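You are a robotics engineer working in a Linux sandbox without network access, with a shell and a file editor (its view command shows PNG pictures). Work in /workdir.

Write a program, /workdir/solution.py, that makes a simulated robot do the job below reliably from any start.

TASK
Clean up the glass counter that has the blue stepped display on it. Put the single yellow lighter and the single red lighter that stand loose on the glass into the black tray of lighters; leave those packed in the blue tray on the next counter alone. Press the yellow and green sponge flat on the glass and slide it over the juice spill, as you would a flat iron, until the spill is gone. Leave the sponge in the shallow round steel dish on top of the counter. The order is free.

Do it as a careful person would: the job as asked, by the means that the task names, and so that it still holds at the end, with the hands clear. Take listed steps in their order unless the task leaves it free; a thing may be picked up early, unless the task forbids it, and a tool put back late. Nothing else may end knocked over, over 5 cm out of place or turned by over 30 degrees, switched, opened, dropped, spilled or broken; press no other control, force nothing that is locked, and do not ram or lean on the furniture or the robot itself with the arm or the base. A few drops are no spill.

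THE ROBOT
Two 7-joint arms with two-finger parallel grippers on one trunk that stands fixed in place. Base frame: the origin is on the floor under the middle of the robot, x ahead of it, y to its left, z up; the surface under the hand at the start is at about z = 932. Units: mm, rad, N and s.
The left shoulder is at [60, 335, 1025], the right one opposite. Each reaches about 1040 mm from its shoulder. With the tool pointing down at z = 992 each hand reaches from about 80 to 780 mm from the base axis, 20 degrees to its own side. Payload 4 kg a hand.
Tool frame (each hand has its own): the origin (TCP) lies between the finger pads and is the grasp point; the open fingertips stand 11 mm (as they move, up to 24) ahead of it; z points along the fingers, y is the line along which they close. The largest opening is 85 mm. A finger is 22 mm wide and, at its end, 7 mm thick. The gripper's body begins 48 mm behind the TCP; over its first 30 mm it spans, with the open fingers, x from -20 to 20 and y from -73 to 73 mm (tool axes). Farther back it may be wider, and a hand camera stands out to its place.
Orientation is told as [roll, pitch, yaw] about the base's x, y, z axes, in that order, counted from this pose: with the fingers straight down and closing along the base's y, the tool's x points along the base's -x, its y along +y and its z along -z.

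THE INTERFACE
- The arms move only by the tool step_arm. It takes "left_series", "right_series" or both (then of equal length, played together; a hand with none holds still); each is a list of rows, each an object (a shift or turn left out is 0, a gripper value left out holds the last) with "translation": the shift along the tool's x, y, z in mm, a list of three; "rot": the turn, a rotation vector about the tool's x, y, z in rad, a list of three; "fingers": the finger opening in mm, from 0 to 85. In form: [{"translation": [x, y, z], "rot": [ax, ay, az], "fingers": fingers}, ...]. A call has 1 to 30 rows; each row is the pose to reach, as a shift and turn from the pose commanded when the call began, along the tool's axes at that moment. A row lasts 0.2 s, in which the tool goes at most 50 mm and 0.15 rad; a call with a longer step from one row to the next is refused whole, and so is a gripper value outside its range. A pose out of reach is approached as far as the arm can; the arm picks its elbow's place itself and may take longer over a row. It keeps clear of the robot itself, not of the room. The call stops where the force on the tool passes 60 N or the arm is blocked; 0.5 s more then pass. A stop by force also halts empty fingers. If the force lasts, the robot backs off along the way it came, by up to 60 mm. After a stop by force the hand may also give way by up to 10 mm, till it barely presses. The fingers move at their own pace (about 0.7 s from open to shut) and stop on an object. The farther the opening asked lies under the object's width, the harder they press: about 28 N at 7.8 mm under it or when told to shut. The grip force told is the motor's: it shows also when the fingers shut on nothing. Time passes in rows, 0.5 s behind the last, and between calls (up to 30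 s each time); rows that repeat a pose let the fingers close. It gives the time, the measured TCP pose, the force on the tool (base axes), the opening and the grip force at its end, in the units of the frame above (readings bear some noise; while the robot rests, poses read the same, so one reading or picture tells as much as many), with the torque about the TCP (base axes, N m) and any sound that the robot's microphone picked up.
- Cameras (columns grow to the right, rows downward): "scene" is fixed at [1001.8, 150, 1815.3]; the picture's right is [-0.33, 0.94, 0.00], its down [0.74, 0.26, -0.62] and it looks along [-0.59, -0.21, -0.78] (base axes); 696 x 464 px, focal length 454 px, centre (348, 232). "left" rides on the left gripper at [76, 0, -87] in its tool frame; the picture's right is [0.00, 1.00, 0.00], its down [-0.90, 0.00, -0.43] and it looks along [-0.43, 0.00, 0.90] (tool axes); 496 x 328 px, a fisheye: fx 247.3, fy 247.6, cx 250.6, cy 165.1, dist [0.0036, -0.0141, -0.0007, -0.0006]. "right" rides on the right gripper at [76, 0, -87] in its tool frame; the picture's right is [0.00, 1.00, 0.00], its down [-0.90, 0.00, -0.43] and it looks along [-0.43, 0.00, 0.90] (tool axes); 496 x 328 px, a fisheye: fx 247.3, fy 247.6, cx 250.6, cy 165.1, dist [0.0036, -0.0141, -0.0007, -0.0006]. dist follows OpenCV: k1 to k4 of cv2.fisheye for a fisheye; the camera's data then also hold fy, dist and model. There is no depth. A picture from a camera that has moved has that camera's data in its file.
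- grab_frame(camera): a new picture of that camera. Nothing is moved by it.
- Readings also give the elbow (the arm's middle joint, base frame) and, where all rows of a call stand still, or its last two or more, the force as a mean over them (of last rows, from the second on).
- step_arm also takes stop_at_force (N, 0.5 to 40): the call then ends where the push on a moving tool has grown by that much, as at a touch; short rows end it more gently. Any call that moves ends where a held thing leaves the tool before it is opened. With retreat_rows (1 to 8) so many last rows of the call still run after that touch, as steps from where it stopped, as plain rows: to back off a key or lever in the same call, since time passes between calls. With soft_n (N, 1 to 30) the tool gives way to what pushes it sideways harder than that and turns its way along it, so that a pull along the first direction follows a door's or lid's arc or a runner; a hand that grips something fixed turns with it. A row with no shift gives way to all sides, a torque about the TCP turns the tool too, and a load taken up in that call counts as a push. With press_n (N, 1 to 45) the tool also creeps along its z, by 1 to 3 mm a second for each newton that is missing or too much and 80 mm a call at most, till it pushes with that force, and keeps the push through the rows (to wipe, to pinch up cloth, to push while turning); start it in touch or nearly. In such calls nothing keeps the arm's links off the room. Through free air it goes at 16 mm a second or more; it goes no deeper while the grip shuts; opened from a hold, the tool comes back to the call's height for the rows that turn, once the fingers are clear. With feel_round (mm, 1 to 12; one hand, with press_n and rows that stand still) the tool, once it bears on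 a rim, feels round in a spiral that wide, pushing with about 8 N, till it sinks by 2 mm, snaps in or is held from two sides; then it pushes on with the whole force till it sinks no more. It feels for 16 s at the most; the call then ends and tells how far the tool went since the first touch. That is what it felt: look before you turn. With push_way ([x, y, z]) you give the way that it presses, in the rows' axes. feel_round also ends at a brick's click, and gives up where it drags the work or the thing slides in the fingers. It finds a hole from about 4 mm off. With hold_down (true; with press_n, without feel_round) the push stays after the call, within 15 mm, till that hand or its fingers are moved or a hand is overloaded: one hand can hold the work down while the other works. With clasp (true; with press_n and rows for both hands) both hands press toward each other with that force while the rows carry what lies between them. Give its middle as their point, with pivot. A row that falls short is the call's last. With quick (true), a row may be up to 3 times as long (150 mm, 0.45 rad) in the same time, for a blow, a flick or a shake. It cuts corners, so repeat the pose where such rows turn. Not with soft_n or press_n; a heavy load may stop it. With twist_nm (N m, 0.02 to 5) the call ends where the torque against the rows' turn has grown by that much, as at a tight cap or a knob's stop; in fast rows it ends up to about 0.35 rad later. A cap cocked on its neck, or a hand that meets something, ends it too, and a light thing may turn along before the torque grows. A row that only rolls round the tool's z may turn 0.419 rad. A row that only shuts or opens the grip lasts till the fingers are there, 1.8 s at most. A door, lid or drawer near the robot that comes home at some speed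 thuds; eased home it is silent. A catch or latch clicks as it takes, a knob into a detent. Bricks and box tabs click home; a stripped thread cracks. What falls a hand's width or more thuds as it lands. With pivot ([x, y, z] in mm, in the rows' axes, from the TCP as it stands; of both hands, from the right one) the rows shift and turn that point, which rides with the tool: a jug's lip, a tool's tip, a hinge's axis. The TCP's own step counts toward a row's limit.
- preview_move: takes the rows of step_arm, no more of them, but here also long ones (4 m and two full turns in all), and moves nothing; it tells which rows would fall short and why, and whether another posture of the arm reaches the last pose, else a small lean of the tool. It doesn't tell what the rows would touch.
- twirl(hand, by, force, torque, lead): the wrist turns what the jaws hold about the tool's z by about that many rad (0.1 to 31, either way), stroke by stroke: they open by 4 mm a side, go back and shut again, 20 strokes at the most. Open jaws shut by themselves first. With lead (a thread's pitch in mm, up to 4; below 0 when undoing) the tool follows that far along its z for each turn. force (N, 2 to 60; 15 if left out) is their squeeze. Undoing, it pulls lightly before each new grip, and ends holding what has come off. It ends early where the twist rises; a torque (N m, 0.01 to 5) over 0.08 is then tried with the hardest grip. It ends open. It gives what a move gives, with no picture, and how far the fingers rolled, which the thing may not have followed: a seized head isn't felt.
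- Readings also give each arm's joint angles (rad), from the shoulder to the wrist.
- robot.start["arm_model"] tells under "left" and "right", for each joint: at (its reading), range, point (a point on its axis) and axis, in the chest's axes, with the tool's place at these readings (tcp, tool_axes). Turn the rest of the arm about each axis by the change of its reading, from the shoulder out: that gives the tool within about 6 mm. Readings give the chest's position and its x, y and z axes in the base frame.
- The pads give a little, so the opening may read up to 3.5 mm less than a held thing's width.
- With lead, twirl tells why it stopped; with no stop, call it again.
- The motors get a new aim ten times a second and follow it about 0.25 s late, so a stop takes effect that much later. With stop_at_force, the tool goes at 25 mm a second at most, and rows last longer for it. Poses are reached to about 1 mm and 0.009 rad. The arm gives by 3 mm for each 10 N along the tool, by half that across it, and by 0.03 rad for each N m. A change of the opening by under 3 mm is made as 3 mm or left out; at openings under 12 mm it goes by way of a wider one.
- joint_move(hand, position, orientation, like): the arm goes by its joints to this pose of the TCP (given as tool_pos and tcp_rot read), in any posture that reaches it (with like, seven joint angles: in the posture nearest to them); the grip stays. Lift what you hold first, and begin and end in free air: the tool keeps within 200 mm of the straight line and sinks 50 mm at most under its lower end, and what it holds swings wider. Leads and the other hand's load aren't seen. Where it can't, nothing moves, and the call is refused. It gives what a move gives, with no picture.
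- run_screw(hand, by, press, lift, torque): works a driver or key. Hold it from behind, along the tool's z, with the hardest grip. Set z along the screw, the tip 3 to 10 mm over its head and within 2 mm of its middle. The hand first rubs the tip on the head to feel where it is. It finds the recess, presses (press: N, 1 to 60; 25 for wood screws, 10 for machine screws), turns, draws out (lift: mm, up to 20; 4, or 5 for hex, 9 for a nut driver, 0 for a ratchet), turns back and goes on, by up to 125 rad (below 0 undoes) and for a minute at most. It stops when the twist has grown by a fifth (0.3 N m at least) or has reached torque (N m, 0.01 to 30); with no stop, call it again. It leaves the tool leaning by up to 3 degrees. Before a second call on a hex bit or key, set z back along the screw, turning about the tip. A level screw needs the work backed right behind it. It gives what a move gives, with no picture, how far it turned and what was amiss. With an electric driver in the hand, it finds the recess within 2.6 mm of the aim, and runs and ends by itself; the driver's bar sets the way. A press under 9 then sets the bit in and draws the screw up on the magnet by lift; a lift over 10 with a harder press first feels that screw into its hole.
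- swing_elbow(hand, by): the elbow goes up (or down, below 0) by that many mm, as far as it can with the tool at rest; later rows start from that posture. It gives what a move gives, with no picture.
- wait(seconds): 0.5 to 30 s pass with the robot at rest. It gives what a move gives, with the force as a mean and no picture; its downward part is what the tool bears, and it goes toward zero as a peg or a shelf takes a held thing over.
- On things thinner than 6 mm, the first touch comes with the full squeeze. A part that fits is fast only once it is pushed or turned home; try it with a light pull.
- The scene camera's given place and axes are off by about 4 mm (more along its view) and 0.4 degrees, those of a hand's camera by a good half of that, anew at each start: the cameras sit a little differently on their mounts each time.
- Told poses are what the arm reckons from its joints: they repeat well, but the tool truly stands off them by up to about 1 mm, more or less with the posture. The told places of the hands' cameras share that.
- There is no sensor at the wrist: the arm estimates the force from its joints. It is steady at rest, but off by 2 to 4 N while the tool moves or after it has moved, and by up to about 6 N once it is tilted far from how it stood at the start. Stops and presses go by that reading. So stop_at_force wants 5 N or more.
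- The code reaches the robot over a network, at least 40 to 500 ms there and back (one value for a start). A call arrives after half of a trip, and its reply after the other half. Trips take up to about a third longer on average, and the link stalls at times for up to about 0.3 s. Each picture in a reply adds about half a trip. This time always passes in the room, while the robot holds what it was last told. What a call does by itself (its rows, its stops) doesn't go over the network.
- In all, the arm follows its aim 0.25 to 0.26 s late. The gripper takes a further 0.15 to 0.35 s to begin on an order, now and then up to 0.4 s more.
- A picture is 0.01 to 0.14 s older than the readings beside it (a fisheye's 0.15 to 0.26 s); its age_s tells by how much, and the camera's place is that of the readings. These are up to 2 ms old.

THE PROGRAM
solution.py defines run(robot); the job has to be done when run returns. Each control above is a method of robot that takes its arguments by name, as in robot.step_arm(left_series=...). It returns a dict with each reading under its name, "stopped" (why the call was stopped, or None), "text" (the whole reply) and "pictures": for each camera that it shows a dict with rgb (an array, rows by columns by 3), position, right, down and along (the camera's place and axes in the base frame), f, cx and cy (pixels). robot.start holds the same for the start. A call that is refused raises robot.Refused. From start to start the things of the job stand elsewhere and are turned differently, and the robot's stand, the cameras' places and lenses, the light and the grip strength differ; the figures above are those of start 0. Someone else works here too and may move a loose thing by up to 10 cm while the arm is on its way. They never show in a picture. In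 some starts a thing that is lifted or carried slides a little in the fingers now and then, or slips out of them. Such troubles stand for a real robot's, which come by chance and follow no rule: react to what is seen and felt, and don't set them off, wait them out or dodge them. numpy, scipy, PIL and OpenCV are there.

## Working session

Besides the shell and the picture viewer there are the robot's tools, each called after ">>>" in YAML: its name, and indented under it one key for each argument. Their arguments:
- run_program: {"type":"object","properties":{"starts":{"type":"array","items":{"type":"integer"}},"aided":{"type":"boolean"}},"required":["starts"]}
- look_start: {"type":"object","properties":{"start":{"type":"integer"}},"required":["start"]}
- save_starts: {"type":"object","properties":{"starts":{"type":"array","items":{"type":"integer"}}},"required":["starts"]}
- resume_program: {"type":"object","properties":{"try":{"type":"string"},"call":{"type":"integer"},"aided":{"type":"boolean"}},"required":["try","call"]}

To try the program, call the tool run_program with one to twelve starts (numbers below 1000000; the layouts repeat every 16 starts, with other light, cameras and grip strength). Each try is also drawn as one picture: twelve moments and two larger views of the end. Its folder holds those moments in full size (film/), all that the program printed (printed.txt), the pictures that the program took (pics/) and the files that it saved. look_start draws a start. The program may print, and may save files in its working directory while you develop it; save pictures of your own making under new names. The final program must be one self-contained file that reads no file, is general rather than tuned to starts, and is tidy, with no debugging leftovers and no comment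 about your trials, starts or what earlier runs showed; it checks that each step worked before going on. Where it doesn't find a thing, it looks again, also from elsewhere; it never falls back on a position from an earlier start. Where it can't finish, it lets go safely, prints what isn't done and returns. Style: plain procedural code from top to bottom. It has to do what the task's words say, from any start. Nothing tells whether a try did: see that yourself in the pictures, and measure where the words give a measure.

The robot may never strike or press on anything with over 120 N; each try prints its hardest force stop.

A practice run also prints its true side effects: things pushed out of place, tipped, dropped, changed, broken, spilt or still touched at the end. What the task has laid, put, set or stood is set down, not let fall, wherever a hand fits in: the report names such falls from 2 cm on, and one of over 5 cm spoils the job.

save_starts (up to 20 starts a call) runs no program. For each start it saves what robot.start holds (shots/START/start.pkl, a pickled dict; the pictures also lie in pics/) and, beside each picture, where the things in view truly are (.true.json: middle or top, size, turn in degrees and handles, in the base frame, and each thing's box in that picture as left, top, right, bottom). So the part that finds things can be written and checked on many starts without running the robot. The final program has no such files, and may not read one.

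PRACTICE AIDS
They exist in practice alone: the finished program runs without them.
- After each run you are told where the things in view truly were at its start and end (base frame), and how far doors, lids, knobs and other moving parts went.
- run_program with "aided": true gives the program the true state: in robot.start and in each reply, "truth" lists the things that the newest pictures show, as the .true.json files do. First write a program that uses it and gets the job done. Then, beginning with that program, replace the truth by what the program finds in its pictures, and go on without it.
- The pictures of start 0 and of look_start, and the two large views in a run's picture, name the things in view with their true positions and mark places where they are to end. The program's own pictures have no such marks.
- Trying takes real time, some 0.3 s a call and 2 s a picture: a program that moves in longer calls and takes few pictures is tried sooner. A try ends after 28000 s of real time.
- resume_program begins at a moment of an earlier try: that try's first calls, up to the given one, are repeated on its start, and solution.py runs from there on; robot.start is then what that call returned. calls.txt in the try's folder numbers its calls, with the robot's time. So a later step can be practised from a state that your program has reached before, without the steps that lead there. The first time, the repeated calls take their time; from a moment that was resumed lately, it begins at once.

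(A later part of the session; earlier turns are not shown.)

```bash
cd /workdir && ls && wc -l src/*.py && cat src/a_head.py src/b_see.py
```

```text
dev
pics
runs
shots
solution.py
src
start0
  112 src/a_head.py
  357 src/b_see.py
  250 src/c_move.py
  531 src/d_job.py
 1250 total
"""Clean up the glass counter: put the lighters away, wipe the juice, leave the sponge in the dish.

The left hand carries the lighters, the right hand wipes. Things are found by fitting their
outlines to several pictures at once, which tells them from the goods that show through the glass.
Lengths are in mm and angles in rad; a pose is a pair (position, matrix of axes) in the base frame.
"""
import itertools

import cv2
import numpy as np
from scipy import ndimage, optimize
from scipy.spatial.transform import Rotation

DEG = np.pi / 180
UP = np.array([0.0, 0.0, 1.0])

SHOULDER = {"left": np.array([60.0, 335.0, 1025.0]), "right": np.array([60.0, -335.0, 1025.0])}
UPPER_ARM, FOREARM, WRIST_TO_TCP = 421.0, 314.0, 310.0
WRIST_BEND = 1.95
OPEN = 85.0
LENS_SHIFT = -1.7, -1.1  # from the told centre of a hand camera's picture to its true one, in pixels

# Tool poses from which the hands look over the counter: x, y, z, heading and lean in degrees.
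LOOKOUTS = {"right": [(300, y, 1170, 0, 22) for y in (-440, -250, -60, 130)],
            "left": [(290, 340, 1200, 0, 33), (390, 240, 1200, 0, 48), (380, 90, 1200, -10, 45),
                     (520, -40, 1180, -15, 48), (520, 150, 1180, 0, 48)]}
# Places where a fallen lighter may be hidden from those lookouts, counted from the tray.
NOOKS = [(-30, -20, 0), (-30, 90, 0), (-190, 0, 0), (-30, 230, 0)]

ROUGH_GLASS_HEIGHT = 932.0
SPONGE_LENGTH, SPONGE_WIDTH, SPONGE_HEIGHT, SCOURER = 92.0, 62.0, 32.0, 7.0
DISH_RADIUS, DISH_HEIGHT = 53.0, 29.0
TRAY_LENGTH, TRAY_WIDTH, TRAY_HEIGHT, TRAY_FLOOR, TRAY_WALL = 200.0, 100.0, 50.0, 4.0, 5.0
LIGHTER_WIDTH, LIGHTER_THICKNESS, LIGHTER_BODY, LIGHTER_HEIGHT = 24.0, 12.0, 62.0, 79.0
LIGHTERS = "yellow", "red"

GRIP_DEPTH = 12.0                     # how far ahead of the TCP a lighter is held
TAKING, LETTING_GO = 46.0, 8.0        # the opening to take a lighter, and how much wider to let it go
PINCHING = 38.0                       # the opening to take a lighter that has fallen over
OVER_TRAY = 70.0                      # how far over its place a lighter waits for the last look at the tray
RAISING_LEAN = -35 * DEG              # the lean that takes a lying lighter so that it can be stood up
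SPONGE_GRIP, SQUEEZED = 14.0, 28.0    # how far ahead of the TCP the sponge is held, and at what opening
WIPING_HEADING, WIPING_LEAN = 20 * DEG, 20 * DEG  # the hand leans over the flat sponge, to reach farther
WIPING_FORCE, WIPING_STEP = 7.0, 12.0
ATTEMPTS = 8

# The space that a held thing takes up on the tool's +y side: low corner, high corner.
LOAD_BLOCKS = {"sponge": [(-54, 0, -10), (50, 35, 50)], **dict.fromkeys(LIGHTERS, [(-45, 0, -10), (20, 12, 56)])}

now = {}    # the robot's latest readings
held = {}   # the name of what each hand holds
world = {}  # what has been found out about the counter


# ---------------------------------------------------------------- geometry

def wrap(angle, period=2 * np.pi):
    return (angle + period / 2) % period - period / 2


def level(angle):
    """The level unit vector with that bearing."""
    return np.array([np.cos(angle), np.sin(angle), 0.0])


def bearing(vector):
    return np.arctan2(vector[1], vector[0])


def turned(rotation_vector):
    return Rotation.from_rotvec(rotation_vector).as_matrix()


def over_glass(point, height=0.0):
    return np.array([point[0], point[1], world["glass"] + height])


def apart(a, b):
    """The level distance between two points."""
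    return np.hypot(a[0] - b[0], a[1] - b[1])


def placed(points, pose):
    return pose[0] + points @ pose[1].T


def grid(xs, ys, zs):
    return np.stack(np.meshgrid(xs, ys, zs, indexing="ij"), -1).astype(float)


def slab(length, width, bottom, top, rounding=0.0):
    """The corner points of an upright block with rounded upright edges."""
    angles = (np.arange(4)[:, None] * 90 + [1, 30, 60, 89]).ravel() * DEG
    out = np.column_stack([np.cos(angles), np.sin(angles)])
    rim = np.sign(out) * [length / 2 - rounding, width / 2 - rounding] + out * rounding
    return np.unique([(x, y, z) for x, y in rim for z in (bottom, top)], axis=0)


def ramp(value, zero, one):
    return np.clip((value - zero) / (one - zero), 0, 1)


def climb(score, start, steps):
    """The nearest peak of score, as (argument, value)."""
    simplex = np.vstack([np.zeros(len(steps)), np.eye(len(steps))])
    best = optimize.minimize(lambda k: -score(start + k * steps), simplex[0], method="Nelder-Mead",
                             options={"initial_simplex": simplex, "xatol": 0.05, "fatol": 1e-3,
                                      "maxfev": 70 * len(steps)})
    return start + best.x * steps, -best.fun



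# ---------------------------------------------------------------- pictures

def project(view, points):
    """The pixels (column, row) at which the view shows these points."""
    x, y, z = np.moveaxis((points - view["position"]) @ view["axes"], -1, 0)
    if view.get("model") == "fisheye":
        out = np.hypot(x, y) + 1e-9
        angle = np.minimum(np.arctan2(out, z), 1.5)
        scale = angle * np.polyval([*view["dist"][::-1], 1.0], angle ** 2) / out
    else:
        scale = 1 / np.maximum(z, 1.0)
    return np.stack([view["cx"] + view["f"] * x * scale,
                     view["cy"] + view.get("fy", view["f"]) * y * scale], -1)


def sample(image, pixels):
    """The image's values at these pixels; NaN beyond its edge."""
    return ndimage.map_coordinates(image, [pixels[..., 1], pixels[..., 0]], order=1, cval=np.nan)


def fingertip(opening):
    """How far the fingertips stand ahead of the TCP."""
    return np.sqrt(57.0 ** 2 - (opening / 2 - 5.5) ** 2) - 33.0


def blind_pixels(view):
    """Where a hand camera sees only its own gripper, what that holds, or the rim of its lens."""
    rows, columns = np.indices(view["rgb"].shape[:2])
    blind = np.zeros(rows.shape, np.uint8)
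    if view["camera"] == "scene":
        return blind > 0
    gap, tip = view["opening"] / 2, fingertip(view["opening"])
    for side in (1, -1):
        pad = grid([-12, 12], [gap - 1.5, gap + 10], [tip - 38, tip + 1.5])
        joint = grid([-14, 16], [gap - 1, gap + 27], [tip - 50, tip - 32])
        root = grid([-20, 22], [6, 74], [-80, -48])
        palm = grid([-20, 22], [-40, 40], [-80, -58])
        parts = [[pad], [joint, root], [palm]]
        if view["load"] == "sponge":
            parts.append([grid(*np.transpose(LOAD_BLOCKS["sponge"]))])
        elif view["load"]:
            parts.append([pad, pad * [1, 0, 1]])
        for part in parts:
            points = placed(np.reshape(part, (-1, 3)) * [1, side, 1], view["tool"])
            cv2.fillConvexPoly(blind, cv2.convexHull(np.int32(project(view, points))), 1)
    return (blind > 0) | (np.hypot(columns - view["cx"], rows - view["cy"]) > 1.04 * view["f"])


def layer(view, name):
    """How surely, from 0 to 1, each pixel has the named colour; NaN where the camera is blind."""
    if "hsv" not in view:
        balanced = np.float32(view["rgb"] * world["gains"][view["camera"]])
        hue, saturation, value = cv2.split(
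            cv2.cvtColor(cv2.GaussianBlur(balanced, (0, 0), 0.7), cv2.COLOR_RGB2HSV))
        view["blind"] = blind_pixels(view)
        view["hsv"] = hue, saturation, value / np.percentile(value[~view["blind"]], 65)
    hue, saturation, value = view["hsv"]

    def tinted(middle, spread, strength, brightness):
        return (ramp(abs(wrap(hue - middle, 360)), spread + 3, spread - 3)
                * ramp(saturation, strength - 0.1, strength + 0.1)
                * ramp(value, 0.7 * brightness, brightness))

    rules = {"red": lambda: tinted(-3, 19, 0.55, 0.4),
             "yellow": lambda: tinted(50, 15, 0.47, 0.5),
             "green": lambda: tinted(130, 32, 0.33, 0.15),
             "blue": lambda: tinted(218, 30, 0.22, 0.25),
             "lime": lambda: tinted(90, 45, 0.45, 0.6),
             "teal": lambda: ndimage.grey_closing(tinted(176, 26, 0.22, 0.15), 9),
             "peach": lambda: ndimage.grey_closing(tinted(29, 14, 0.13, 1.1), 9),
             "juice": lambda: tinted(28, 21, 0.29, 0.45),
             "foam": lambda: tinted(56, 14, 0.32, 0.5),
             "sponge": lambda: np.maximum(tinted(103, 60, 0.32, 0.15), tinted(50, 14, 0.45, 0.3)),
             "black": lambda: ramp(value, 0.4, 0.2),
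             "dark": lambda: ramp(value, 0.85, 0.15),
             "light": lambda: np.log(value + 0.15),
             "warmth": lambda: saturation * value / (value + 0.3) * np.cos((hue - 25) * DEG)}
    if name not in view:
        view[name] = np.where(view["blind"], np.nan, rules[name]())
    return view[name]


def white_balance(views):
    """Channel gains that turn the near-grey parts of these pictures grey."""
    pixels = np.concatenate([view["rgb"][::4, ::4].reshape(-1, 3) for view in views]).astype(float)
    pixels = pixels[(pixels.max(1) > 50) & (pixels.max(1) < 245)]
    gains = np.ones(3)
    for share in (70, 50, 35):
        tint = np.ptp(pixels * gains, axis=1) / (pixels * gains).max(1)
        grey = pixels[tint <= np.percentile(tint, share)]
        gains = grey.mean() / grey.mean(0)
    return gains


def mount_error(views):
    """How far a hand camera sits from its told place, in tool axes, by the edges of the pads."""
    grey = np.mean([view["rgb"].mean(2) for view in views], 0)
    grey = ndimage.gaussian_filter(np.minimum(grey, 90), 0.6)
    lens = dict(views[0],
                position=np.mean([(v["position"] - v["tool"][0]) @ v["tool"][1] for v in views], 0),
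                axes=np.mean([v["tool"][1].T @ v["axes"] for v in views], 0))
    gap, tip = lens["opening"] / 2, fingertip(lens["opening"])
    points, outward = [], []
    for side in (1, -1):
        corners = np.array([[11, gap + 7, tip], [11, gap, tip], [-11, gap, tip], [-11, gap, tip - 37]])
        corners[:, 1] *= side
        for a, b in zip(corners, corners[1:]):
            along = project(lens, b) - project(lens, a)
            points += [a + (b - a) * share for share in np.linspace(0.15, 0.85, 10)]
            outward += [side * np.array([-along[1], along[0]]) / np.linalg.norm(along)] * 10

    def sharpness(error):
        pixels = project(lens, np.array(points) - error[..., None, :])
        return (sample(grey, pixels + outward) - sample(grey, pixels - outward)).mean(-1)

    errors = grid(*[np.arange(-10, 10.1, 0.8)] * 3).reshape(-1, 3)
    return climb(sharpness, errors[np.argmax(sharpness(errors))], np.full(3, 0.4))[0]


# ---------------------------------------------------------------- finding things

def agreement(views, name, points, least=2, unseen=0.0):
    """The share of the views that show the colour at each point, where enough of them see it."""
    values = np.array([sample(layer(view, name), project(view, points)) for view in views])
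    seen = np.isfinite(values).sum(0)
    return np.where(seen >= min(least, len(views)), np.nansum(values, 0) / np.maximum(seen, 1), unseen)


def counter_grid(spacing, heights, reach=950):
    """Points over the part of the counter that the hands can reach."""
    return grid(np.arange(180, reach, spacing), np.arange(-680, 680, spacing),
                world["glass"] + np.array(heights))


def lumps(views, name, spacing, heights, most=6):
    """The largest clusters of points above the glass that have this colour in every view."""
    points = counter_grid(spacing, heights)
    labels, count = ndimage.label(agreement(views, name, points) > 0.72)
    sizes = np.bincount(labels.ravel(), minlength=count + 1)[1:]
    return [points[labels == k + 1] for k in np.argsort(-sizes)[:most] if sizes[k] >= 8]


def hull_outline(points):
    """For a convex solid, a function that gives its outline as seen from an eye."""
    def outline(eye):
        ahead = -eye / np.linalg.norm(eye)
        rays = points - eye
        flat = rays @ np.linalg.svd(ahead[None])[2][1:].T / (rays @ ahead)[:, None]
        return points[cv2.convexHull(np.float32(flat), returnPoints=False)[:, 0]]
    return outline


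def lighter_outline(eye):
    """The outline of what shows of a lighter's oval body, whose top lies under its head."""
    half = np.array([LIGHTER_WIDTH - 1.5, LIGHTER_THICKNESS - 1.5, LIGHTER_BODY]) / 2
    arc = np.array([level(bearing(eye / half) + turn) for turn in np.linspace(-90, 90, 9) * DEG])
    foot = arc[::-1] if eye[2] > -half[2] else -arc
    return np.vstack([arc + UP, foot - UP]) * half


def outline_contrast(view, name, outline, pose, band):
    """How well an outline parts the colour from its surroundings, and how much of it is in view."""
    corners = placed(outline((view["position"] - pose[0]) @ pose[1]), pose)
    corners = np.vstack([corners, corners[0]])
    run = np.r_[0, np.cumsum(np.linalg.norm(np.diff(project(view, corners), axis=0), axis=1))]
    stops = np.linspace(0, run[-1], 72, endpoint=False)
    pixels = project(view, np.column_stack([np.interp(stops, run, axis) for axis in corners.T]))
    along = np.roll(pixels, -1, 0) - np.roll(pixels, 1, 0)
    outward = along[:, ::-1] * [1, -1] / (np.linalg.norm(along, axis=1, keepdims=True) + 1e-9)
    outward *= np.sign(np.sum(outward * (pixels - pixels.mean(0))))
    reach = max(2.5, band * view["f"] / np.linalg.norm(pose[0] - view["position"]))
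    offsets = reach * np.array([-0.25, -0.6, -1.0, 0.25, 0.6, 1.0])[:, None, None]
    values = sample(layer(view, name), pixels + offsets * outward)
    contrast = (values[:3] - values[3:]).mean(0)
    return np.nansum(contrast) / len(contrast), np.isfinite(contrast).mean()


def match(views, shape, pose, band):
    """How well a shape fits the views at that pose, up to 1."""
    contrast, seen = np.sum([outline_contrast(view, name, outline, pose, band)
                             for view in views for name, outline in shape["parts"]], 0)
    return contrast / (seen + 0.15 * len(shape["parts"]))


def fit(views, shape, pose, free, bands):
    """Fit a pose to the views; free lists which of x, y, z and the turns about them may change."""
    def changed(change):
        full = np.zeros(6)
        full[free] = change
        return pose[0] + full[:3], turned(full[3:] / shape["radius"]) @ pose[1]

    for band in bands:
        pose = changed(climb(lambda change: match(views, shape, changed(change), band),
                             np.zeros(len(free)), np.full(len(free), 0.7 * band))[0])
    return match(views, shape, pose, 1.5 * bands[-1]), pose


SLIDING, RISING, TUMBLING = [0, 1, 5], [0, 1, 2, 5], [0, 1, 2, 3, 4, 5]
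TRAY = {"radius": 70, "parts": [
    (name, hull_outline(slab(TRAY_LENGTH - 2, TRAY_WIDTH - 2, 0, TRAY_HEIGHT - 2))) for name in ("black", "dark")]}


def lighter_shape(colour, radius=12):
    return {"radius": radius, "parts": [(colour, lighter_outline)]}


def sponge_shape(pose):
    """The outlines of the whole sponge and of the layer that is uppermost at this pose."""
    half, seam = SPONGE_HEIGHT / 2, SPONGE_HEIGHT / 2 - SCOURER
    layers = [("sponge", -half, half), ("green", seam, half) if pose[1][2, 2] > 0.5 else ("foam", -half, seam)]
    return {"radius": 40, "parts": [(name, hull_outline(slab(SPONGE_LENGTH, SPONGE_WIDTH, bottom, top, 6)))
                                    for name, bottom, top in layers]}


def best_of(fits, least):
    """The pose of the best fit, or None if it isn't good enough."""
    quality, pose = max(fits, key=lambda entry: entry[0], default=(0, None))
    trace("quality", round(quality, 2), sorted({round(float(f[0]), 2) for f in fits})[-2:-5:-1])  #DEV
    return pose if quality > least else None


def long_way(points):
    """The bearing in which a cluster of points is longest."""
    return bearing(np.linalg.eigh(np.cov(points[:, :2].T))[1][:, 1])


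def find_sponge(views, free):
    """The pose of the sponge's middle, with x along its length and z out of its green side."""
    lies = [(16, 0)] + [(38, 0), (16, 180), (38, 180), (31, 90), (31, -90)] * (free == TUMBLING)
    starts = [(over_glass(lump.mean(0), height), turned(long_way(lump) * UP) @ turned([roll * DEG, 0, 0]))
              for name in ("sponge", "foam") for lump in lumps(views, name, 6, [20, 32, 44, 56], 4)
              for height, roll in lies]
    rough = sorted((fit(views, sponge_shape(pose), pose, SLIDING, [12]) for pose in starts),
                   key=lambda entry: -entry[0])
    return best_of([fit(views, sponge_shape(pose), pose, free, [8, 4]) for _, pose in rough[:3]], 0.5)


def row_shows(views, tray):
    """How clearly a row of metal heads stands out between black lanes, up to 1."""
    heads = grid(np.linspace(-79, 79, 6), [0], [TRAY_FLOOR + LIGHTER_HEIGHT - 4])
    lanes = grid(np.linspace(-80, 80, 9), [-36, 36], [TRAY_HEIGHT / 2])
    lanes, heads = (agreement(views, "black", placed(points, tray), 1, np.nan) for points in (lanes, heads))
    return np.nan_to_num(lanes, nan=0.7).mean() - np.nan_to_num(heads, nan=0.5).mean()


def find_tray(views, near=None):
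    """The pose of the middle of the black tray's underside, with x along its length."""
    starts = [(over_glass(lump.mean(0)), turned((long_way(lump) + turn) * UP))
              for lump in lumps(views, "black", 8, [10, 28, 46], 4) if len(lump) > 150
              for turn in (0, -0.7, 0.7)]
    fits = [fit(views, TRAY, pose, SLIDING, [30, 10, 4]) for pose in starts]
    if near is not None:
        fits.append(fit(views, TRAY, near, SLIDING, [10, 4]))
        fits = [entry for entry in fits if apart(entry[1][0], near[0]) < 150]
    return best_of([((quality + row_shows(views, pose)) / 2, pose) for quality, pose in fits], 0.38)


def half_height(lighter):
    """How high the middle of a lighter's body is over what it stands or lies on."""
    return abs(lighter[1][2]) @ [LIGHTER_WIDTH, LIGHTER_THICKNESS, LIGHTER_BODY] / 2


def head_shows(views, lighter):
    """How strongly all views show one and the same pattern where a lying lighter's head would be."""
    head = grid(LIGHTER_BODY / 2 + np.arange(2, 19, 2), np.arange(-12, 13, 2), [half_height(lighter) - 3])
    head = placed(head, (lighter[0], turned(bearing(lighter[1][:, 2]) * UP)))
    patterns = [sample(layer(view, "light"), project(view, head)) for view in views]
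    patterns = [pattern - pattern.mean() for pattern in patterns if np.isfinite(pattern).all()]
    return np.mean([np.mean(a * b) for a, b in itertools.combinations(patterns, 2)] or 0)


def could_be_lighter(lump):
    """Whether a lump is small, on the tray's part of the counter and no part of the sponge or of tall goods."""
    centre, tall = lump.mean(0), world["goods"][world["goods"][:, 2] > world["glass"] + 110]
    return (np.ptp(lump, axis=0).max() <= 100 and apart(centre, world["tray"][0]) < 600
            and np.all(apart(tall.T, centre) > 15)
            and (world["sponge"] is None or apart(centre, world["sponge"][0]) > 75))


def find_lighter(views, colour):
    """The pose of the middle of a lighter's coloured body, with x along its width and z toward its head."""
    fits = []
    for lump in filter(could_be_lighter, lumps(views, colour, 4, np.arange(4, 112, 6), 12)):
        centre = lump.mean(0)
        on_goods = centre[2] > world["glass"] + LIGHTER_BODY
        for yaw in (0, 60, 120):
            pose = centre if on_goods else over_glass(centre, LIGHTER_BODY / 2), turned(yaw * DEG * UP)
            fits.append(fit(views, lighter_shape(colour), pose, RISING if on_goods else SLIDING, [6, 2.5]))
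        for roll in (0, 90):
            axes = Rotation.from_euler("ZYZ", [long_way(lump), np.pi / 2, roll * DEG]).as_matrix()
            quality, (middle, axes) = fit(views, lighter_shape(colour, 25), (centre, axes), RISING, [6, 2.5])
            trace("ends", roll, quality, [round(1000 * head_shows(views, (middle, axes * [s, 1, s]))) for s in (1, -1)]) if quality > 0.35 else 0  #DEV
            fits.append((quality - 0.05, max((middle, axes), (middle, axes * [-1, 1, -1]),
                                             key=lambda lying: head_shows(views, lying))))
    return best_of([(quality, pose) for quality, pose in fits if pose[0][2] > world["glass"] - 4], 0.33)


def rim_strength(views, centres, blur):
    """How much of an edge the views show all round the rim of a dish at each centre, up to 1."""
    outward = np.array([level(angle) for angle in np.arange(0, 360, 9) * DEG])
    total = weight = 0
    for view in views:
        light = layer(view, "light")
        slopes = [ndimage.gaussian_filter(light, blur, order=order, truncate=2.5) * blur
                  for order in ((0, 1), (1, 0))]
        pixels = project(view, centres[..., None, :] + DISH_RADIUS * outward)
        along = np.roll(pixels, 1, -2) - np.roll(pixels, -1, -2)
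        along /= np.linalg.norm(along, axis=-1, keepdims=True) + 1e-9
        right, down = (sample(slope, pixels) for slope in slopes)
        edge = abs(right * along[..., 1] - down * along[..., 0])
        edge = np.tanh(15 * (edge - 2 * abs(right * along[..., 0] + down * along[..., 1])))
        total = total + np.nansum(np.maximum(edge, 0), -1)
        weight = weight + np.isfinite(edge).sum(-1)
    return total / (weight + 0.3 * len(outward))


def find_dish(views, near=None, within=130):
    """The point of the glass under the middle of the steel dish."""
    centres = counter_grid(4, [DISH_HEIGHT]).reshape(-1, 3)
    if near is not None:
        centres = centres[apart(centres.T, near) < within]
    centre = centres[np.argmax(rim_strength(views, centres, 1.5))]
    centres = centre + grid(np.arange(-5, 5.1, 0.5), np.arange(-5, 5.1, 0.5), [0]).reshape(-1, 3)
    strength = rim_strength(views, centres, 1.0)
    return best_of([(strength.max(), over_glass(centres[np.argmax(strength)]))], 0.35)


def juice_patches(views):
    """Patches of the glass that look juice-coloured from every side, as (sharpness, points).

    Only what lies flat on the glass has its edge in the same place in all views.
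    """
    points = counter_grid(2, [0], 740)[:, :, 0]
    share = ndimage.gaussian_filter(agreement(views, "juice", points), 1.0)
    labels, count = ndimage.label(ndimage.binary_opening(share > 0.62, iterations=2))
    patches = []
    for k in range(1, count + 1):
        patch = ndimage.binary_fill_holes(labels == k)
        around = ndimage.binary_dilation(patch, iterations=7) & ~ndimage.binary_dilation(patch, iterations=2)
        patches.append((share[patch].mean() - share[around].mean(), points[patch]))
    return patches


def find_goods(views):
    """Points on the outside of the display and of the boxes that stand on the glass."""
    heights = np.arange(16, 370, 12)
    points = counter_grid(10, heights)
    tops = np.zeros(points.shape[:2])
    for name, lowest, highest in (("blue", 60, 352), ("lime", 100, 148), ("teal", 40, 52), ("peach", 40, 52)):
        base = agreement(views, name, points[:, :, heights <= lowest]).mean(2)
        base = ndimage.binary_opening(base > 0.68, np.ones((3, 3)))
        columns = agreement(views, name, points[base][:, heights <= highest], 1, 1.0)
        tops[base] = np.maximum(tops[base], heights[np.argmax(np.cumsum(columns - 0.55, 1), 1)])
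    filled = heights <= tops[..., None]
    return points[filled & ~ndimage.binary_erosion(filled, border_value=1)]
```

```bash
cd /workdir && cat src/c_move.py
```

```text
# ---------------------------------------------------------------- room for the arm

def leaning(heading, lean):
    """Tool axes whose fingers lean from straight down toward a bearing, with the camera ahead."""
    z = level(heading) * np.sin(lean) - UP * np.cos(lean)
    x = level(heading) * np.cos(lean) + UP * np.sin(lean)
    return np.column_stack([x, level(heading - np.pi / 2), z])


def lifted(pose, by):
    return pose[0] + by * UP, pose[1]


def backed(pose, by):
    return pose[0] - by * pose[1][:, 2], pose[1]


def arm_shape(hand, pose):
    """With the elbow up: the arm's bearing, its upper part's tilt and the elbow's bend at a tool pose."""
    out = backed(pose, WRIST_TO_TCP)[0] - SHOULDER[hand]
    span = np.linalg.norm(out)
    bend = np.arccos(np.clip((span ** 2 - UPPER_ARM ** 2 - FOREARM ** 2) / (2 * UPPER_ARM * FOREARM), -1, 1))
    tilt = np.arccos(out[2] / span) - np.arctan2(FOREARM * np.sin(bend), UPPER_ARM + FOREARM * np.cos(bend))
    return bearing(out), tilt, bend


def forearm_axes(hand, pose):
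    """The axes that the tool would have with a straight wrist; z runs along the forearm."""
    swing, tilt, bend = arm_shape(hand, pose)
    return leaning(swing, np.pi - tilt - bend)


def posture(hand, pose):
    """The seven joint angles that reach a tool pose with the elbow up."""
    swing, tilt, bend = arm_shape(hand, pose)
    wrist = wrap(Rotation.from_matrix(forearm_axes(hand, pose).T @ pose[1]).as_euler("ZYZ") + [np.pi, 0, np.pi])
    if abs(wrist[0]) > 2.3:
        wrist = wrap(wrist * [1, -1, 1] + [np.pi, 0, np.pi])
    return np.r_[-swing, tilt, 0, bend, wrist] * np.resize([1 if hand == "left" else -1, 1], 7)


def reach_to_spare(hand, pose):
    """About how far a tool pose lies within the limits of elbow and wrist."""
    span = np.linalg.norm(backed(pose, WRIST_TO_TCP)[0] - SHOULDER[hand])
    bend = np.arccos(np.clip(forearm_axes(hand, pose)[:, 2] @ pose[1][:, 2], -1, 1))
    return min(UPPER_ARM + FOREARM - 17 - span, span - 260, (WRIST_BEND - bend) * WRIST_TO_TCP)


def hand_blocks(opening):
    """The half of the hand on its +y side, as blocks (low corner, high corner) in tool axes."""
    gap, tip = opening / 2, fingertip(opening)
    return [[(-11, gap, tip - 38), (11, gap + 8, tip)],          # pad
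            [(-11, gap, tip - 40), (11, gap + 14, tip - 18)],    # back of the finger
            [(-20, gap, -80), (20, gap + 14, tip - 39)],         # inner knuckle
            [(-14, gap, -80), (14, gap + 32, tip - 44)],         # outer knuckle
            [(-20, 0, -80), (20, 73, -48)],                      # palm
            [(-62, 0, -120), (0, 35, -80)],                      # plug
            [(0, 0, -220), (100, 48, -75)],                      # camera
            [(-48, 0, -360), (48, 48, -78)]]                     # wrist


def clearance(blocks, pose, points):
    """How far the points keep from these blocks and their mirror images; below 0 if one is inside."""
    local = (points - pose[0]) @ pose[1]
    local[:, 1] = abs(local[:, 1])
    low, high = np.transpose(blocks, (1, 0, 2))
    outside = np.maximum(low - local[:, None], local[:, None] - high)
    gaps = np.linalg.norm(np.maximum(outside, 0), axis=-1) + np.minimum(outside.max(-1), 0)
    return gaps.min(initial=100.0)


def room(hand, pose, opening, points, load=()):
    """How far hand, load and forearm keep from the points at a tool pose."""
    wrist, forearm = backed(pose, WRIST_TO_TCP)[0], forearm_axes(hand, pose)[:, 2]
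    along = np.clip((points - wrist) @ forearm, -FOREARM, 0)
    arm = np.linalg.norm(points - wrist - along[:, None] * forearm, axis=1).min(initial=200.0) - 50
    return min(arm, clearance(hand_blocks(opening) + list(load), pose, points))


def tray_points():
    """Points along the top of the tray's walls and all over the row of lighters in it."""
    x, y = TRAY_LENGTH / 2 - TRAY_WALL, TRAY_WIDTH / 2 - TRAY_WALL
    parts = [grid(np.linspace(-x, x, 49), [-y - TRAY_WALL, -y, y, y + TRAY_WALL], [TRAY_HEIGHT]),
             grid([-x - TRAY_WALL, -x, x, x + TRAY_WALL], np.linspace(-y, y, 23), [TRAY_HEIGHT]),
             grid(np.linspace(-91, 91, 47), [-6, 6], TRAY_FLOOR + np.linspace(39, LIGHTER_HEIGHT, 6))]
    return np.vstack([part.reshape(-1, 3) for part in parts])


def obstacles(but=None):
    """Points on all that is known to stand on the glass, but for the named thing and those held."""
    lighter = grid([-12, -4, 4, 12], [-6, 6], np.linspace(0, LIGHTER_HEIGHT, 9) - LIGHTER_BODY / 2)
    forms = {"tray": tray_points(), "yellow": lighter.reshape(-1, 3), "red": lighter.reshape(-1, 3)}
    return np.vstack([world["goods"]] + [
        placed(form, world[name]) for name, form in forms.items()
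        if world[name] is not None and name != but and name not in held.values()])


# ---------------------------------------------------------------- moving

def tool_pose(hand):
    axes = Rotation.from_euler("xyz", now[hand + "_tcp_rot"]).as_matrix() @ np.diag([-1.0, 1.0, -1.0])
    return np.array(now[hand + "_tool_pos"], float), axes


def heading_and_swing(hand, pose, twist=0.0):
    """Split tool axes into a heading, counted as the last joint can turn, and a swing from upright."""
    axis = np.cross(-UP, pose[1][:, 2])
    swing = axis / (np.linalg.norm(axis) + 1e-12) * np.arctan2(np.linalg.norm(axis), -pose[1][2, 2])
    middle = bearing(pose[0] - SHOULDER[hand]) + twist
    return middle + wrap(bearing(turned(-swing) @ pose[1][:, 0]) - middle), swing


def between(hand, start, goal, step):
    """Poses that lead straight from one pose to another, at most a step apart."""
    twist = now[hand + "_joint angles"][6] * (0.5 if hand == "right" else -0.5)
    heading, swing = heading_and_swing(hand, start, twist)
    end_heading, end_swing = heading_and_swing(hand, goal)
    turn = end_heading - heading
    if abs(wrap(turn)) < 0.2:
        turn = wrap(turn)
    count = 1 + int(max(np.linalg.norm(goal[0] - start[0]) / step,
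                        (abs(turn) + np.linalg.norm(end_swing - swing)) / 0.13))
    return [(start[0] + (goal[0] - start[0]) * share,
             turned(swing + (end_swing - swing) * share) @ leaning(heading + turn * share, 0))
            for share in np.arange(1, count + 1) / count]


def arrived(hand, pose):
    position, axes = tool_pose(hand)
    return np.linalg.norm(position - pose[0]) < 9 and Rotation.from_matrix(axes.T @ pose[1]).magnitude() < 0.02


def move(robot, hand, goal, step=22, **options):
    """Go straight to a pose; False if the tool was stopped or fell short on the way."""
    poses = between(hand, tool_pose(hand), goal, step)
    for first in range(0, len(poses), 29):
        position, axes = tool_pose(hand)
        stretch = poses[first:first + 29]
        rows = [{"translation": ((point - position) @ axes).tolist(),
                 "rot": Rotation.from_matrix(axes.T @ turn).as_rotvec().tolist()} for point, turn in stretch]
        now.update(robot.step_arm(**{hand + "_series": rows + rows[-1:]}, **options))
        trace_move(hand, stretch[-1], options)  #DEV
        if now["stopped"] or not arrived(hand, stretch[-1]):
            return False
    return True


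def move_by_joints(robot, hand, goal):
    """Go to a pose in short joint moves, which keep the elbow up and the joints off their ends."""
    poses = between(hand, tool_pose(hand), goal, 25)
    last = posture(hand, poses[0])
    for pose, after in zip(poses, poses[1:] + [None]):
        if after is not None and abs(posture(hand, after) - last)[:6].max() < 0.6:
            continue
        last = posture(hand, pose)
        try:
            now.update(robot.joint_move(
                hand=hand, position=pose[0].tolist(), like=last.tolist(),
                orientation=Rotation.from_matrix(pose[1] * [-1, 1, -1]).as_euler("xyz").tolist()))
            trace_move(hand, pose, "joints") if after is None or now["stopped"] else 0  #DEV
        except robot.Refused:
            trace("REFUSED", pose[0], last)  #DEV
            move(robot, hand, pose)
        if now["stopped"]:
            return False
    return arrived(hand, goal)


def travel(robot, hand, goal):
    """Go to a pose by rising as far as the things on the counter ask for, crossing and sinking."""
    start, points = tool_pose(hand), obstacles()
    load = [LOAD_BLOCKS[held[hand]]] if held[hand] else []
    ways = []
    for height in range(40 if held[hand] in LIGHTERS else 100, 460, 20):
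        ends = [lifted(pose, max(0, world["glass"] + height - pose[0][2])) for pose in (start, goal)]
        if ways and min(reach_to_spare(hand, pose) for pose in ends) < -15:
            break
        free = min(room(hand, pose, now[hand + "_grip_width"], points, load)
                   for pose in between(hand, *ends, 25))
        ways.append((min(free, 28) - 0.04 * height, ends))
        if free > 28:
            break
    up, over = max(ways, key=lambda way: way[0])[1]
    if up[0][2] > start[0][2] + 1:
        move(robot, hand, up)
        if now["stopped"]:
            return False
    if held[hand]:
        crossed = move(robot, hand, over) or not now["stopped"] and move_by_joints(robot, hand, over)
    else:
        crossed = move_by_joints(robot, hand, over)
    return crossed and (over[0][2] < goal[0][2] + 1 or move(robot, hand, goal))


def set_fingers(robot, hand, opening):
    if abs(now[hand + "_grip_width"] - opening) > 2:
        now.update(robot.step_arm(**{hand + "_series": [{"fingers": float(opening)}] * 3}))
        trace_move(hand, tool_pose(hand), {"fingers": opening})  #DEV


def still_holds(hand):
    """Whether the hand feels what it has taken between its fingers."""
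    if now[hand + "_grasp_force"] < 3 or now[hand + "_grip_width"] < 6:
        held[hand] = None
    return held[hand] is not None


def picture(robot, camera):
    """A new picture with all that is needed to tell where its pixels lie."""
    view = dict(robot.grab_frame(camera=camera)["pictures"][camera], camera=camera)
    view["axes"] = np.column_stack([view["right"], view["down"], view["along"]])
    view["position"] = np.array(view["position"], float)
    if camera != "scene":
        view.update(tool=tool_pose(camera), opening=now[camera + "_grip_width"], load=held[camera],
                    cx=view["cx"] + LENS_SHIFT[0], cy=view["cy"] + LENS_SHIFT[1])
        view["position"] += view["tool"][1] @ world["mounts"][camera]
    trace_view(view)  #DEV
    return view


def look_from(robot, hand, poses):
    """Pictures of a hand's camera from each of these tool poses."""
    views = []
    for pose in poses:
        travel(robot, hand, pose)
        if held[hand] and not still_holds(hand):
            break
        views.append(picture(robot, hand))
    return views


def look_round(robot, hand, point, turns=(30, -30)):
    """Close pictures of a point of the glass from several sides where the hand has room."""
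    points, ahead = obstacles(), bearing(point - SHOULDER[hand])
    poses = {turn: (over_glass(point, 125) - 120 * level(ahead + turn * DEG),
                    leaning(ahead + turn * DEG, 40 * DEG)) for turn in range(-120, 121, 10)}
    free = [turn for turn, pose in poses.items()
            if reach_to_spare(hand, pose) > 0 and room(hand, pose, OPEN, points) > 25]
    chosen = []
    for wanted in turns:
        if free:
            chosen.append(min(free, key=lambda turn: abs(turn - wanted)))
            free = [turn for turn in free if abs(turn - chosen[-1]) >= 50]
    return look_from(robot, hand, [poses[turn] for turn in chosen])


def park(robot, hand):
    travel(robot, hand, (SHOULDER[hand] + [220, 0, 195], leaning(0, 10 * DEG)))
```

```bash
cd /workdir && sed -n 1,330p src/d_job.py
```

```text
# ---------------------------------------------------------------- taking up and setting down

def roomiest(hand, choices, opening, points):
    """Of choices (cost, poses), the poses that leave the arm most room for their cost, as (room, poses)."""
    rated = [(min([20] + [room(hand, pose, opening, points) for pose in poses]) - cost, poses)
             for cost, poses in choices if all(reach_to_spare(hand, pose) > 0 for pose in poses)]
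    return max(rated, key=lambda choice: choice[0], default=(-np.inf, None))


def grasp(robot, hand, name, pose, opening):
    """Go in to a pose, shut the fingers on the thing there and lift it a little."""
    outside, wide = tool_pose(hand), min(now[hand + "_grip_width"], OPEN)
    if move(robot, hand, pose, 5, stop_at_force=12):
        set_fingers(robot, hand, opening)
        held[hand], world["taken at"][hand] = name, pose
        if still_holds(hand):
            move(robot, hand, lifted(pose, 20), 5)
        if still_holds(hand):
            return True
        set_fingers(robot, hand, wide)
    move(robot, hand, outside)
    return False


def sink_to_touch(robot, hand, pose):
    """Sink toward a pose and a little past it until something is felt; gives the height over the pose."""
    move(robot, hand, lifted(pose, 14), 5, stop_at_force=10)
    for _ in range(3):
        before = tool_pose(hand)[0][2] - pose[0][2]
        move(robot, hand, lifted(pose, -10), 1.2, stop_at_force=8)
        height = tool_pose(hand)[0][2] - pose[0][2]
        if height < 2 or height > before - 1.5:
            break
    trace("touch at", height)  #DEV
    return height


def let_go(robot, hand, opening):
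    set_fingers(robot, hand, opening)
    held[hand] = None
    move(robot, hand, backed(tool_pose(hand), 55), 10)


def set_down(robot, hand, pose, opening):
    """Lower what the hand holds until it stands and let go; False if it meets something too early."""
    above = tool_pose(hand)
    if sink_to_touch(robot, hand, pose) > 25:
        move(robot, hand, above)
        return False
    let_go(robot, hand, opening)
    return True


def put_back(robot, hand):
    """Set what the hand still holds down where it was taken from, or as near to there as it gets."""
    if still_holds(hand):
        travel(robot, hand, lifted(world["taken at"][hand], 35))
    if still_holds(hand):
        pose = tool_pose(hand)
        sink_to_touch(robot, hand, lifted(pose, world["taken at"][hand][0][2] - pose[0][2]))
        let_go(robot, hand, min(now[hand + "_grip_width"] + 40, OPEN))


# ---------------------------------------------------------------- looking over the counter

def sweep(robot, hand, shift):
    """Pictures of a hand's part of the counter from high above it."""
    set_fingers(robot, hand, OPEN)
    return look_from(robot, hand, [(np.array([x, y - shift, z + shift]), leaning(heading * DEG, lean * DEG))
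                                   for x, y, z, heading, lean in LOOKOUTS[hand]])


def calibrate(camera, views):
    """Find a camera's colour cast and, on a hand, its true place; put its views right."""
    world["gains"][camera] = white_balance(views)
    if camera != "scene":
        error = mount_error(views)
        world["mounts"][camera] += error
        for view in views:
            view["position"] += view["tool"][1] @ error
    return views


def survey(robot, shift):
    """Look over the whole counter with all cameras and note the things whose place isn't known."""
    scene = calibrate("scene", [picture(robot, "scene")])
    right = calibrate("right", sweep(robot, "right", shift))
    park(robot, "right")
    left = calibrate("left", sweep(robot, "left", shift))
    if world["sponge"] is None:
        world["sponge"] = find_sponge(right, RISING)
        if world["sponge"] is not None and "right" not in world["taken at"]:
            world["glass"] = world["sponge"][0][2] - SPONGE_HEIGHT / 2
    if world["spill"] is None:
        world["spill"] = best_of([patch for patch in juice_patches(left + right) if len(patch[1]) > 900], 0.5)
    world["goods"] = find_goods(left + right)
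    if world["spill"] is not None:
        world["goods"] = world["goods"][apart(world["goods"].T, world["spill"].mean(0)) > 70]
    if world["dish"] is None:
        world["dish"] = find_dish(right)
    if world["tray"] is None:
        world["tray"] = find_tray(left + scene)
    for colour in LIGHTERS:
        if world[colour] is None and world["tray"] is not None:
            world[colour] = find_lighter(left + right, colour)
    trace_world()  #DEV


# ---------------------------------------------------------------- the lighters

def holding_pose(foot, heading, hold):
    """The tool pose that holds an upright lighter.

    A hold tells the tool's lean, the height of the grip over the lighter's foot and the lighter's
    turn in the hand, which is 0 with the pads on its broad faces.
    """
    return backed((foot + hold["height"] * UP, leaning(heading, hold["lean"])), GRIP_DEPTH)


def best_slot(colour, hold):
    """The roomiest place in the tray for a lighter held so, as (room, tool pose)."""
    tray, points = world["tray"], obstacles(colour)
    near = points[apart(points.T, tray[0]) < 125]
    body = [[(-LIGHTER_WIDTH / 2, 0, 0), (LIGHTER_WIDTH / 2, LIGHTER_THICKNESS / 2, LIGHTER_HEIGHT)]]
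    opening = (LIGHTER_WIDTH if hold["turn"] else LIGHTER_THICKNESS) + LETTING_GO / 2
    feet = placed(grid(np.arange(-80, 81, 10), [-33, -30, -27, 27, 30, 33], [TRAY_FLOOR]), tray)
    slots = []
    for heading in bearing(tray[1][:, 0]) + np.arange(0, 360, 10) * DEG:
        for foot in feet.reshape(-1, 3):
            pose = holding_pose(foot, heading, hold)
            spare = min(reach_to_spare("left", pose), reach_to_spare("left", lifted(pose, 100)))
            if spare > 0:
                loose = clearance(body, (foot, turned((heading + hold["turn"]) * UP)), near)
                free = clearance(hand_blocks(opening), pose, near)
                slots.append((min(loose, free, 6) + 0.1 * (loose + free) + 0.01 * min(spare, 40), pose))
    best = -np.inf, None
    for score, pose in sorted(slots, key=lambda slot: -slot[0]):
        if score < best[0]:
            break
        score -= 0.15 * max(0, 22 - room("left", pose, opening, world["goods"]))
        best = max(best, (score, pose), key=lambda slot: slot[0])
    return best


def best_approach(colour, hold):
    """The roomiest way to a standing lighter, as (room, [pose to look from, to go in from, to grip at])."""
    choices = []
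    for about, skew in itertools.product((0, 180), (0,) if hold["turn"] else (0, -12, 12, -24, 24)):
        heading = bearing(world[colour][1][:, 0]) - hold["turn"] + (about + skew) * DEG
        pose = holding_pose(world[colour][0] - LIGHTER_BODY / 2 * UP, heading, hold)
        look = pose[0] + 60 * UP - 115 * level(heading), pose[1]
        choices.append((abs(skew) / 4, [look, backed(pose, 65), pose]))
    return roomiest("left", choices, TAKING, obstacles(colour))


def plan_hold(colour):
    """The (approach, hold) with most room both where the lighter stands and in the tray."""
    plans = [(0, None, None)]
    for lean, height, turn in itertools.product((45, 33, 55), (56, 68), (0, 90)):
        hold = {"lean": lean * DEG, "height": height, "turn": turn * DEG}
        here, approach = best_approach(colour, hold)
        if here > 0:
            plans.append((min(here / 2, best_slot(colour, hold)[0]), approach, hold))
            trace("plan", lean, height, turn, "heading", round(bearing(approach[0][1][:, 0]) / DEG), "here", here, "both", plans[-1][0])  #DEV
            if plans[-1][0] > 4:
                break
    return max(plans, key=lambda plan: plan[0])[1:]


def take_standing(robot, colour, views, approach):
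    """Take up a standing lighter; False if it isn't there any more or doesn't stay in the hand."""
    set_fingers(robot, "left", TAKING)
    if not travel(robot, "left", approach[0]):
        return False
    last = picture(robot, "left")
    _, lighter = fit(views + [last], lighter_shape(colour), world[colour], [0, 1], [2.5])
    trace("last look", match([last], lighter_shape(colour), lighter, 4), lighter[0] - world[colour][0])  #DEV
    if match([last], lighter_shape(colour), lighter, 4) < 0.2:
        return False
    outside, pose = [(position + lighter[0] - world[colour][0], axes) for position, axes in approach[1:]]
    return move(robot, "left", outside) and grasp(robot, "left", colour, pose, 0)


def stand_in_tray(robot, colour, hold):
    """Carry the held lighter over the tray, see that the tray is still there and set it in."""
    sidesteps = [0, 3, -3, 0]
    for _ in range(len(sidesteps)):
        free, pose = best_slot(colour, hold)
        views = look_from(robot, "left", [lifted(pose, OVER_TRAY)]) if free > -1 else []
        if not views:
            return False
        before, tray = world["tray"], find_tray(views, world["tray"])
        world["tray"] = tray
        trace_world("tray")  #DEV
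        if tray is None:
            return False
        turn = turned(wrap(bearing(tray[1][:, 0]) - bearing(before[1][:, 0]), np.pi) * UP)
        slot = tray[0] + turn @ (pose[0] - before[0]) + sidesteps[0] * tray[1][:, 1], turn @ pose[1]
        if apart(slot[0], pose[0]) > 10:
            continue
        if (move(robot, "left", lifted(slot, OVER_TRAY))
                and set_down(robot, "left", slot, now["left_grip_width"] + LETTING_GO)):
            world[colour] = (backed(slot, -GRIP_DEPTH)[0] + (LIGHTER_BODY / 2 - hold["height"]) * UP,
                             turned((bearing(slot[1][:, 0]) + hold["turn"]) * UP))
            return True
        if not still_holds("left"):
            return False
        sidesteps.pop(0)
    return False


def pinching_pose(lighter, along=19, turn=0, lean=RAISING_LEAN, opening=PINCHING):
    """The tool pose whose fingertips come down on both sides of a lying lighter.

    Left as it is, the hand leans back over the lighter's head and can tip it upright.
    """
    axes = leaning(bearing(lighter[1][:, 2]) + turn, lean)
    lowest = axes @ [-11 * np.sign(lean), 0, fingertip(opening)]
    return lighter[0] + along * lighter[1][:, 2] - half_height(lighter) * UP - lowest, axes


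def best_pinch(lighter, points):
    """The roomiest way to pinch a lying lighter, across or else by its ends, as (room, pose, opening)."""
    pinches = []
    for opening, alongs, turns in ((PINCHING, (8, -14, 22), (-30, -15, 0, 15, 30)), (OPEN, (8,), (90,))):
        choices = []
        for along, turn, about, lean in itertools.product(alongs, turns, (0, 180), (0, 20, 40)):
            grip = pinching_pose(lighter, along, (turn + about) * DEG, lean * DEG, opening)
            choices.append(((abs(along - 8) + abs(turn) + lean) / 15, [grip, lifted(grip, 80)]))
        free, poses = roomiest("left", choices, opening, points)
        pinches.append((free, poses and poses[0], opening))
    return max(pinches, key=lambda pinch: pinch[0])


def carried(lighter, grip, middle, axes):
    """The tool's and the lighter's pose once a gripped lighter's middle and the tool's axes are these."""
    turn = axes @ grip[1].T
    return (middle + turn @ (grip[0] - lighter[0]), axes), (middle, turn @ lighter[1])


def plan_raising(colour):
    """How to stand a fallen lighter on a free spot of the glass: (grip, opening, pose to set it down).

    Where the hand has no room for that, the plan lays it there in a way that leaves room next time.
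    """
    lighter, points = world[colour], obstacles(colour)
    grip, opening, choices = pinching_pose(lighter), PINCHING, []
    places = itertools.product(world["free spots"], np.arange(-180, 180, 20) * DEG)
    if roomiest("left", [(0, [grip, lifted(grip, 80)])], opening, points)[0] > 4:
        for spot, heading in places:
            upright = leaning(heading, RAISING_LEAN + np.pi / 2)
            choices.append((abs(heading), carried(lighter, grip, over_glass(spot, LIGHTER_BODY / 2), upright)[:1]))
    else:
        free, grip, opening = best_pinch(lighter, points)
        trace("pinching room", free, opening)  #DEV
        for spot, turn in places if free > -14 else []:
            pose, laid = carried(lighter, grip, over_glass(spot, half_height(lighter)), turned(turn * UP) @ grip[1])
            spare = reach_to_spare("left", lifted(pinching_pose(laid), 80))
            choices.append((abs(turn) - min(spare, 80) / 8, [pose, pinching_pose(laid)]))
    free, poses = roomiest("left", choices, opening, points)
    return (grip, opening, poses[0]) if free > 0 else None


def raise_fallen(robot, colour):
    """Take a fallen lighter off what it lies on and set it on a free spot."""
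    plan = plan_raising(colour)
    if plan is None:
        return False
    grip, opening, pose = plan
    set_fingers(robot, "left", opening)
    if not travel(robot, "left", lifted(grip, 60)):
        return False
    if sink_to_touch(robot, "left", grip) > 7:
        tips = placed(grid([0], [-opening / 2 - 4, opening / 2 + 4], [fingertip(opening)]), tool_pose("left"))
        world["goods"] = np.vstack([world["goods"], tips.reshape(-1, 3)])
        return False
    return (grasp(robot, "left", colour, lifted(tool_pose("left"), 2), 0)
            and travel(robot, "left", lifted(pose, 25)) and set_down(robot, "left", pose, opening))


def shows_in_tray(views, colour):
    """Whether the views show this colour inside the tray."""
    x, y = TRAY_LENGTH / 2 - TRAY_WALL, TRAY_WIDTH / 2 - TRAY_WALL
    points = placed(grid(np.arange(-x, x, 3), np.arange(-y, y, 3), np.arange(8, 64, 3)), world["tray"])
    trace("in tray", colour, np.count_nonzero(agreement(views, colour, points) > 0.75))  #DEV
    return np.count_nonzero(agreement(views, colour, points) > 0.75) > 25


def seek_lighter(robot, colour, place):
    """Close pictures of a lighter, which is searched for if it isn't at that place; none if it isn't found."""
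    set_fingers(robot, "left", OPEN)
    for attempt in range(ATTEMPTS):
        if place is None or world["tray"] is None:
            views = sweep(robot, "left", attempt % 4 * 12)
            world["tray"] = find_tray(views + [picture(robot, "scene")])
            if world["tray"] is None:
                continue
            lighter = find_lighter(views, colour)
            place = world["tray"][0] + NOOKS[attempt % len(NOOKS)] if lighter is None else lighter[0]
        views = look_round(robot, "left", place)
        if shows_in_tray(views, colour):
            return views
        world[colour] = find_lighter(views, colour)
        trace_world(colour)  #DEV
        if world[colour] is not None and apart(world[colour][0], place) < 90:
            return views
        place = None if world[colour] is None else world[colour][0]
    return []


def put_lighter_away(robot, colour):
    """Bring one lighter into the tray; True once it is seen there."""
    place = None if world[colour] is None else world[colour][0]
    for _ in range(2 * ATTEMPTS):
        views = seek_lighter(robot, colour, place)
        if not views:
            return False
        if shows_in_tray(views, colour):
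            return True
        place, axes = world[colour]
        if axes[2, 2] < 0.5:
            moved = raise_fallen(robot, colour)
        else:
            if place[2] < world["glass"] + LIGHTER_BODY:
                world["free spots"].append(place)
            approach, hold = plan_hold(colour)
            moved = (hold is not None and take_standing(robot, colour, views, approach)
                     and stand_in_tray(robot, colour, hold))
        put_back(robot, "left")
        here = backed(tool_pose("left"), -65)[0]
```

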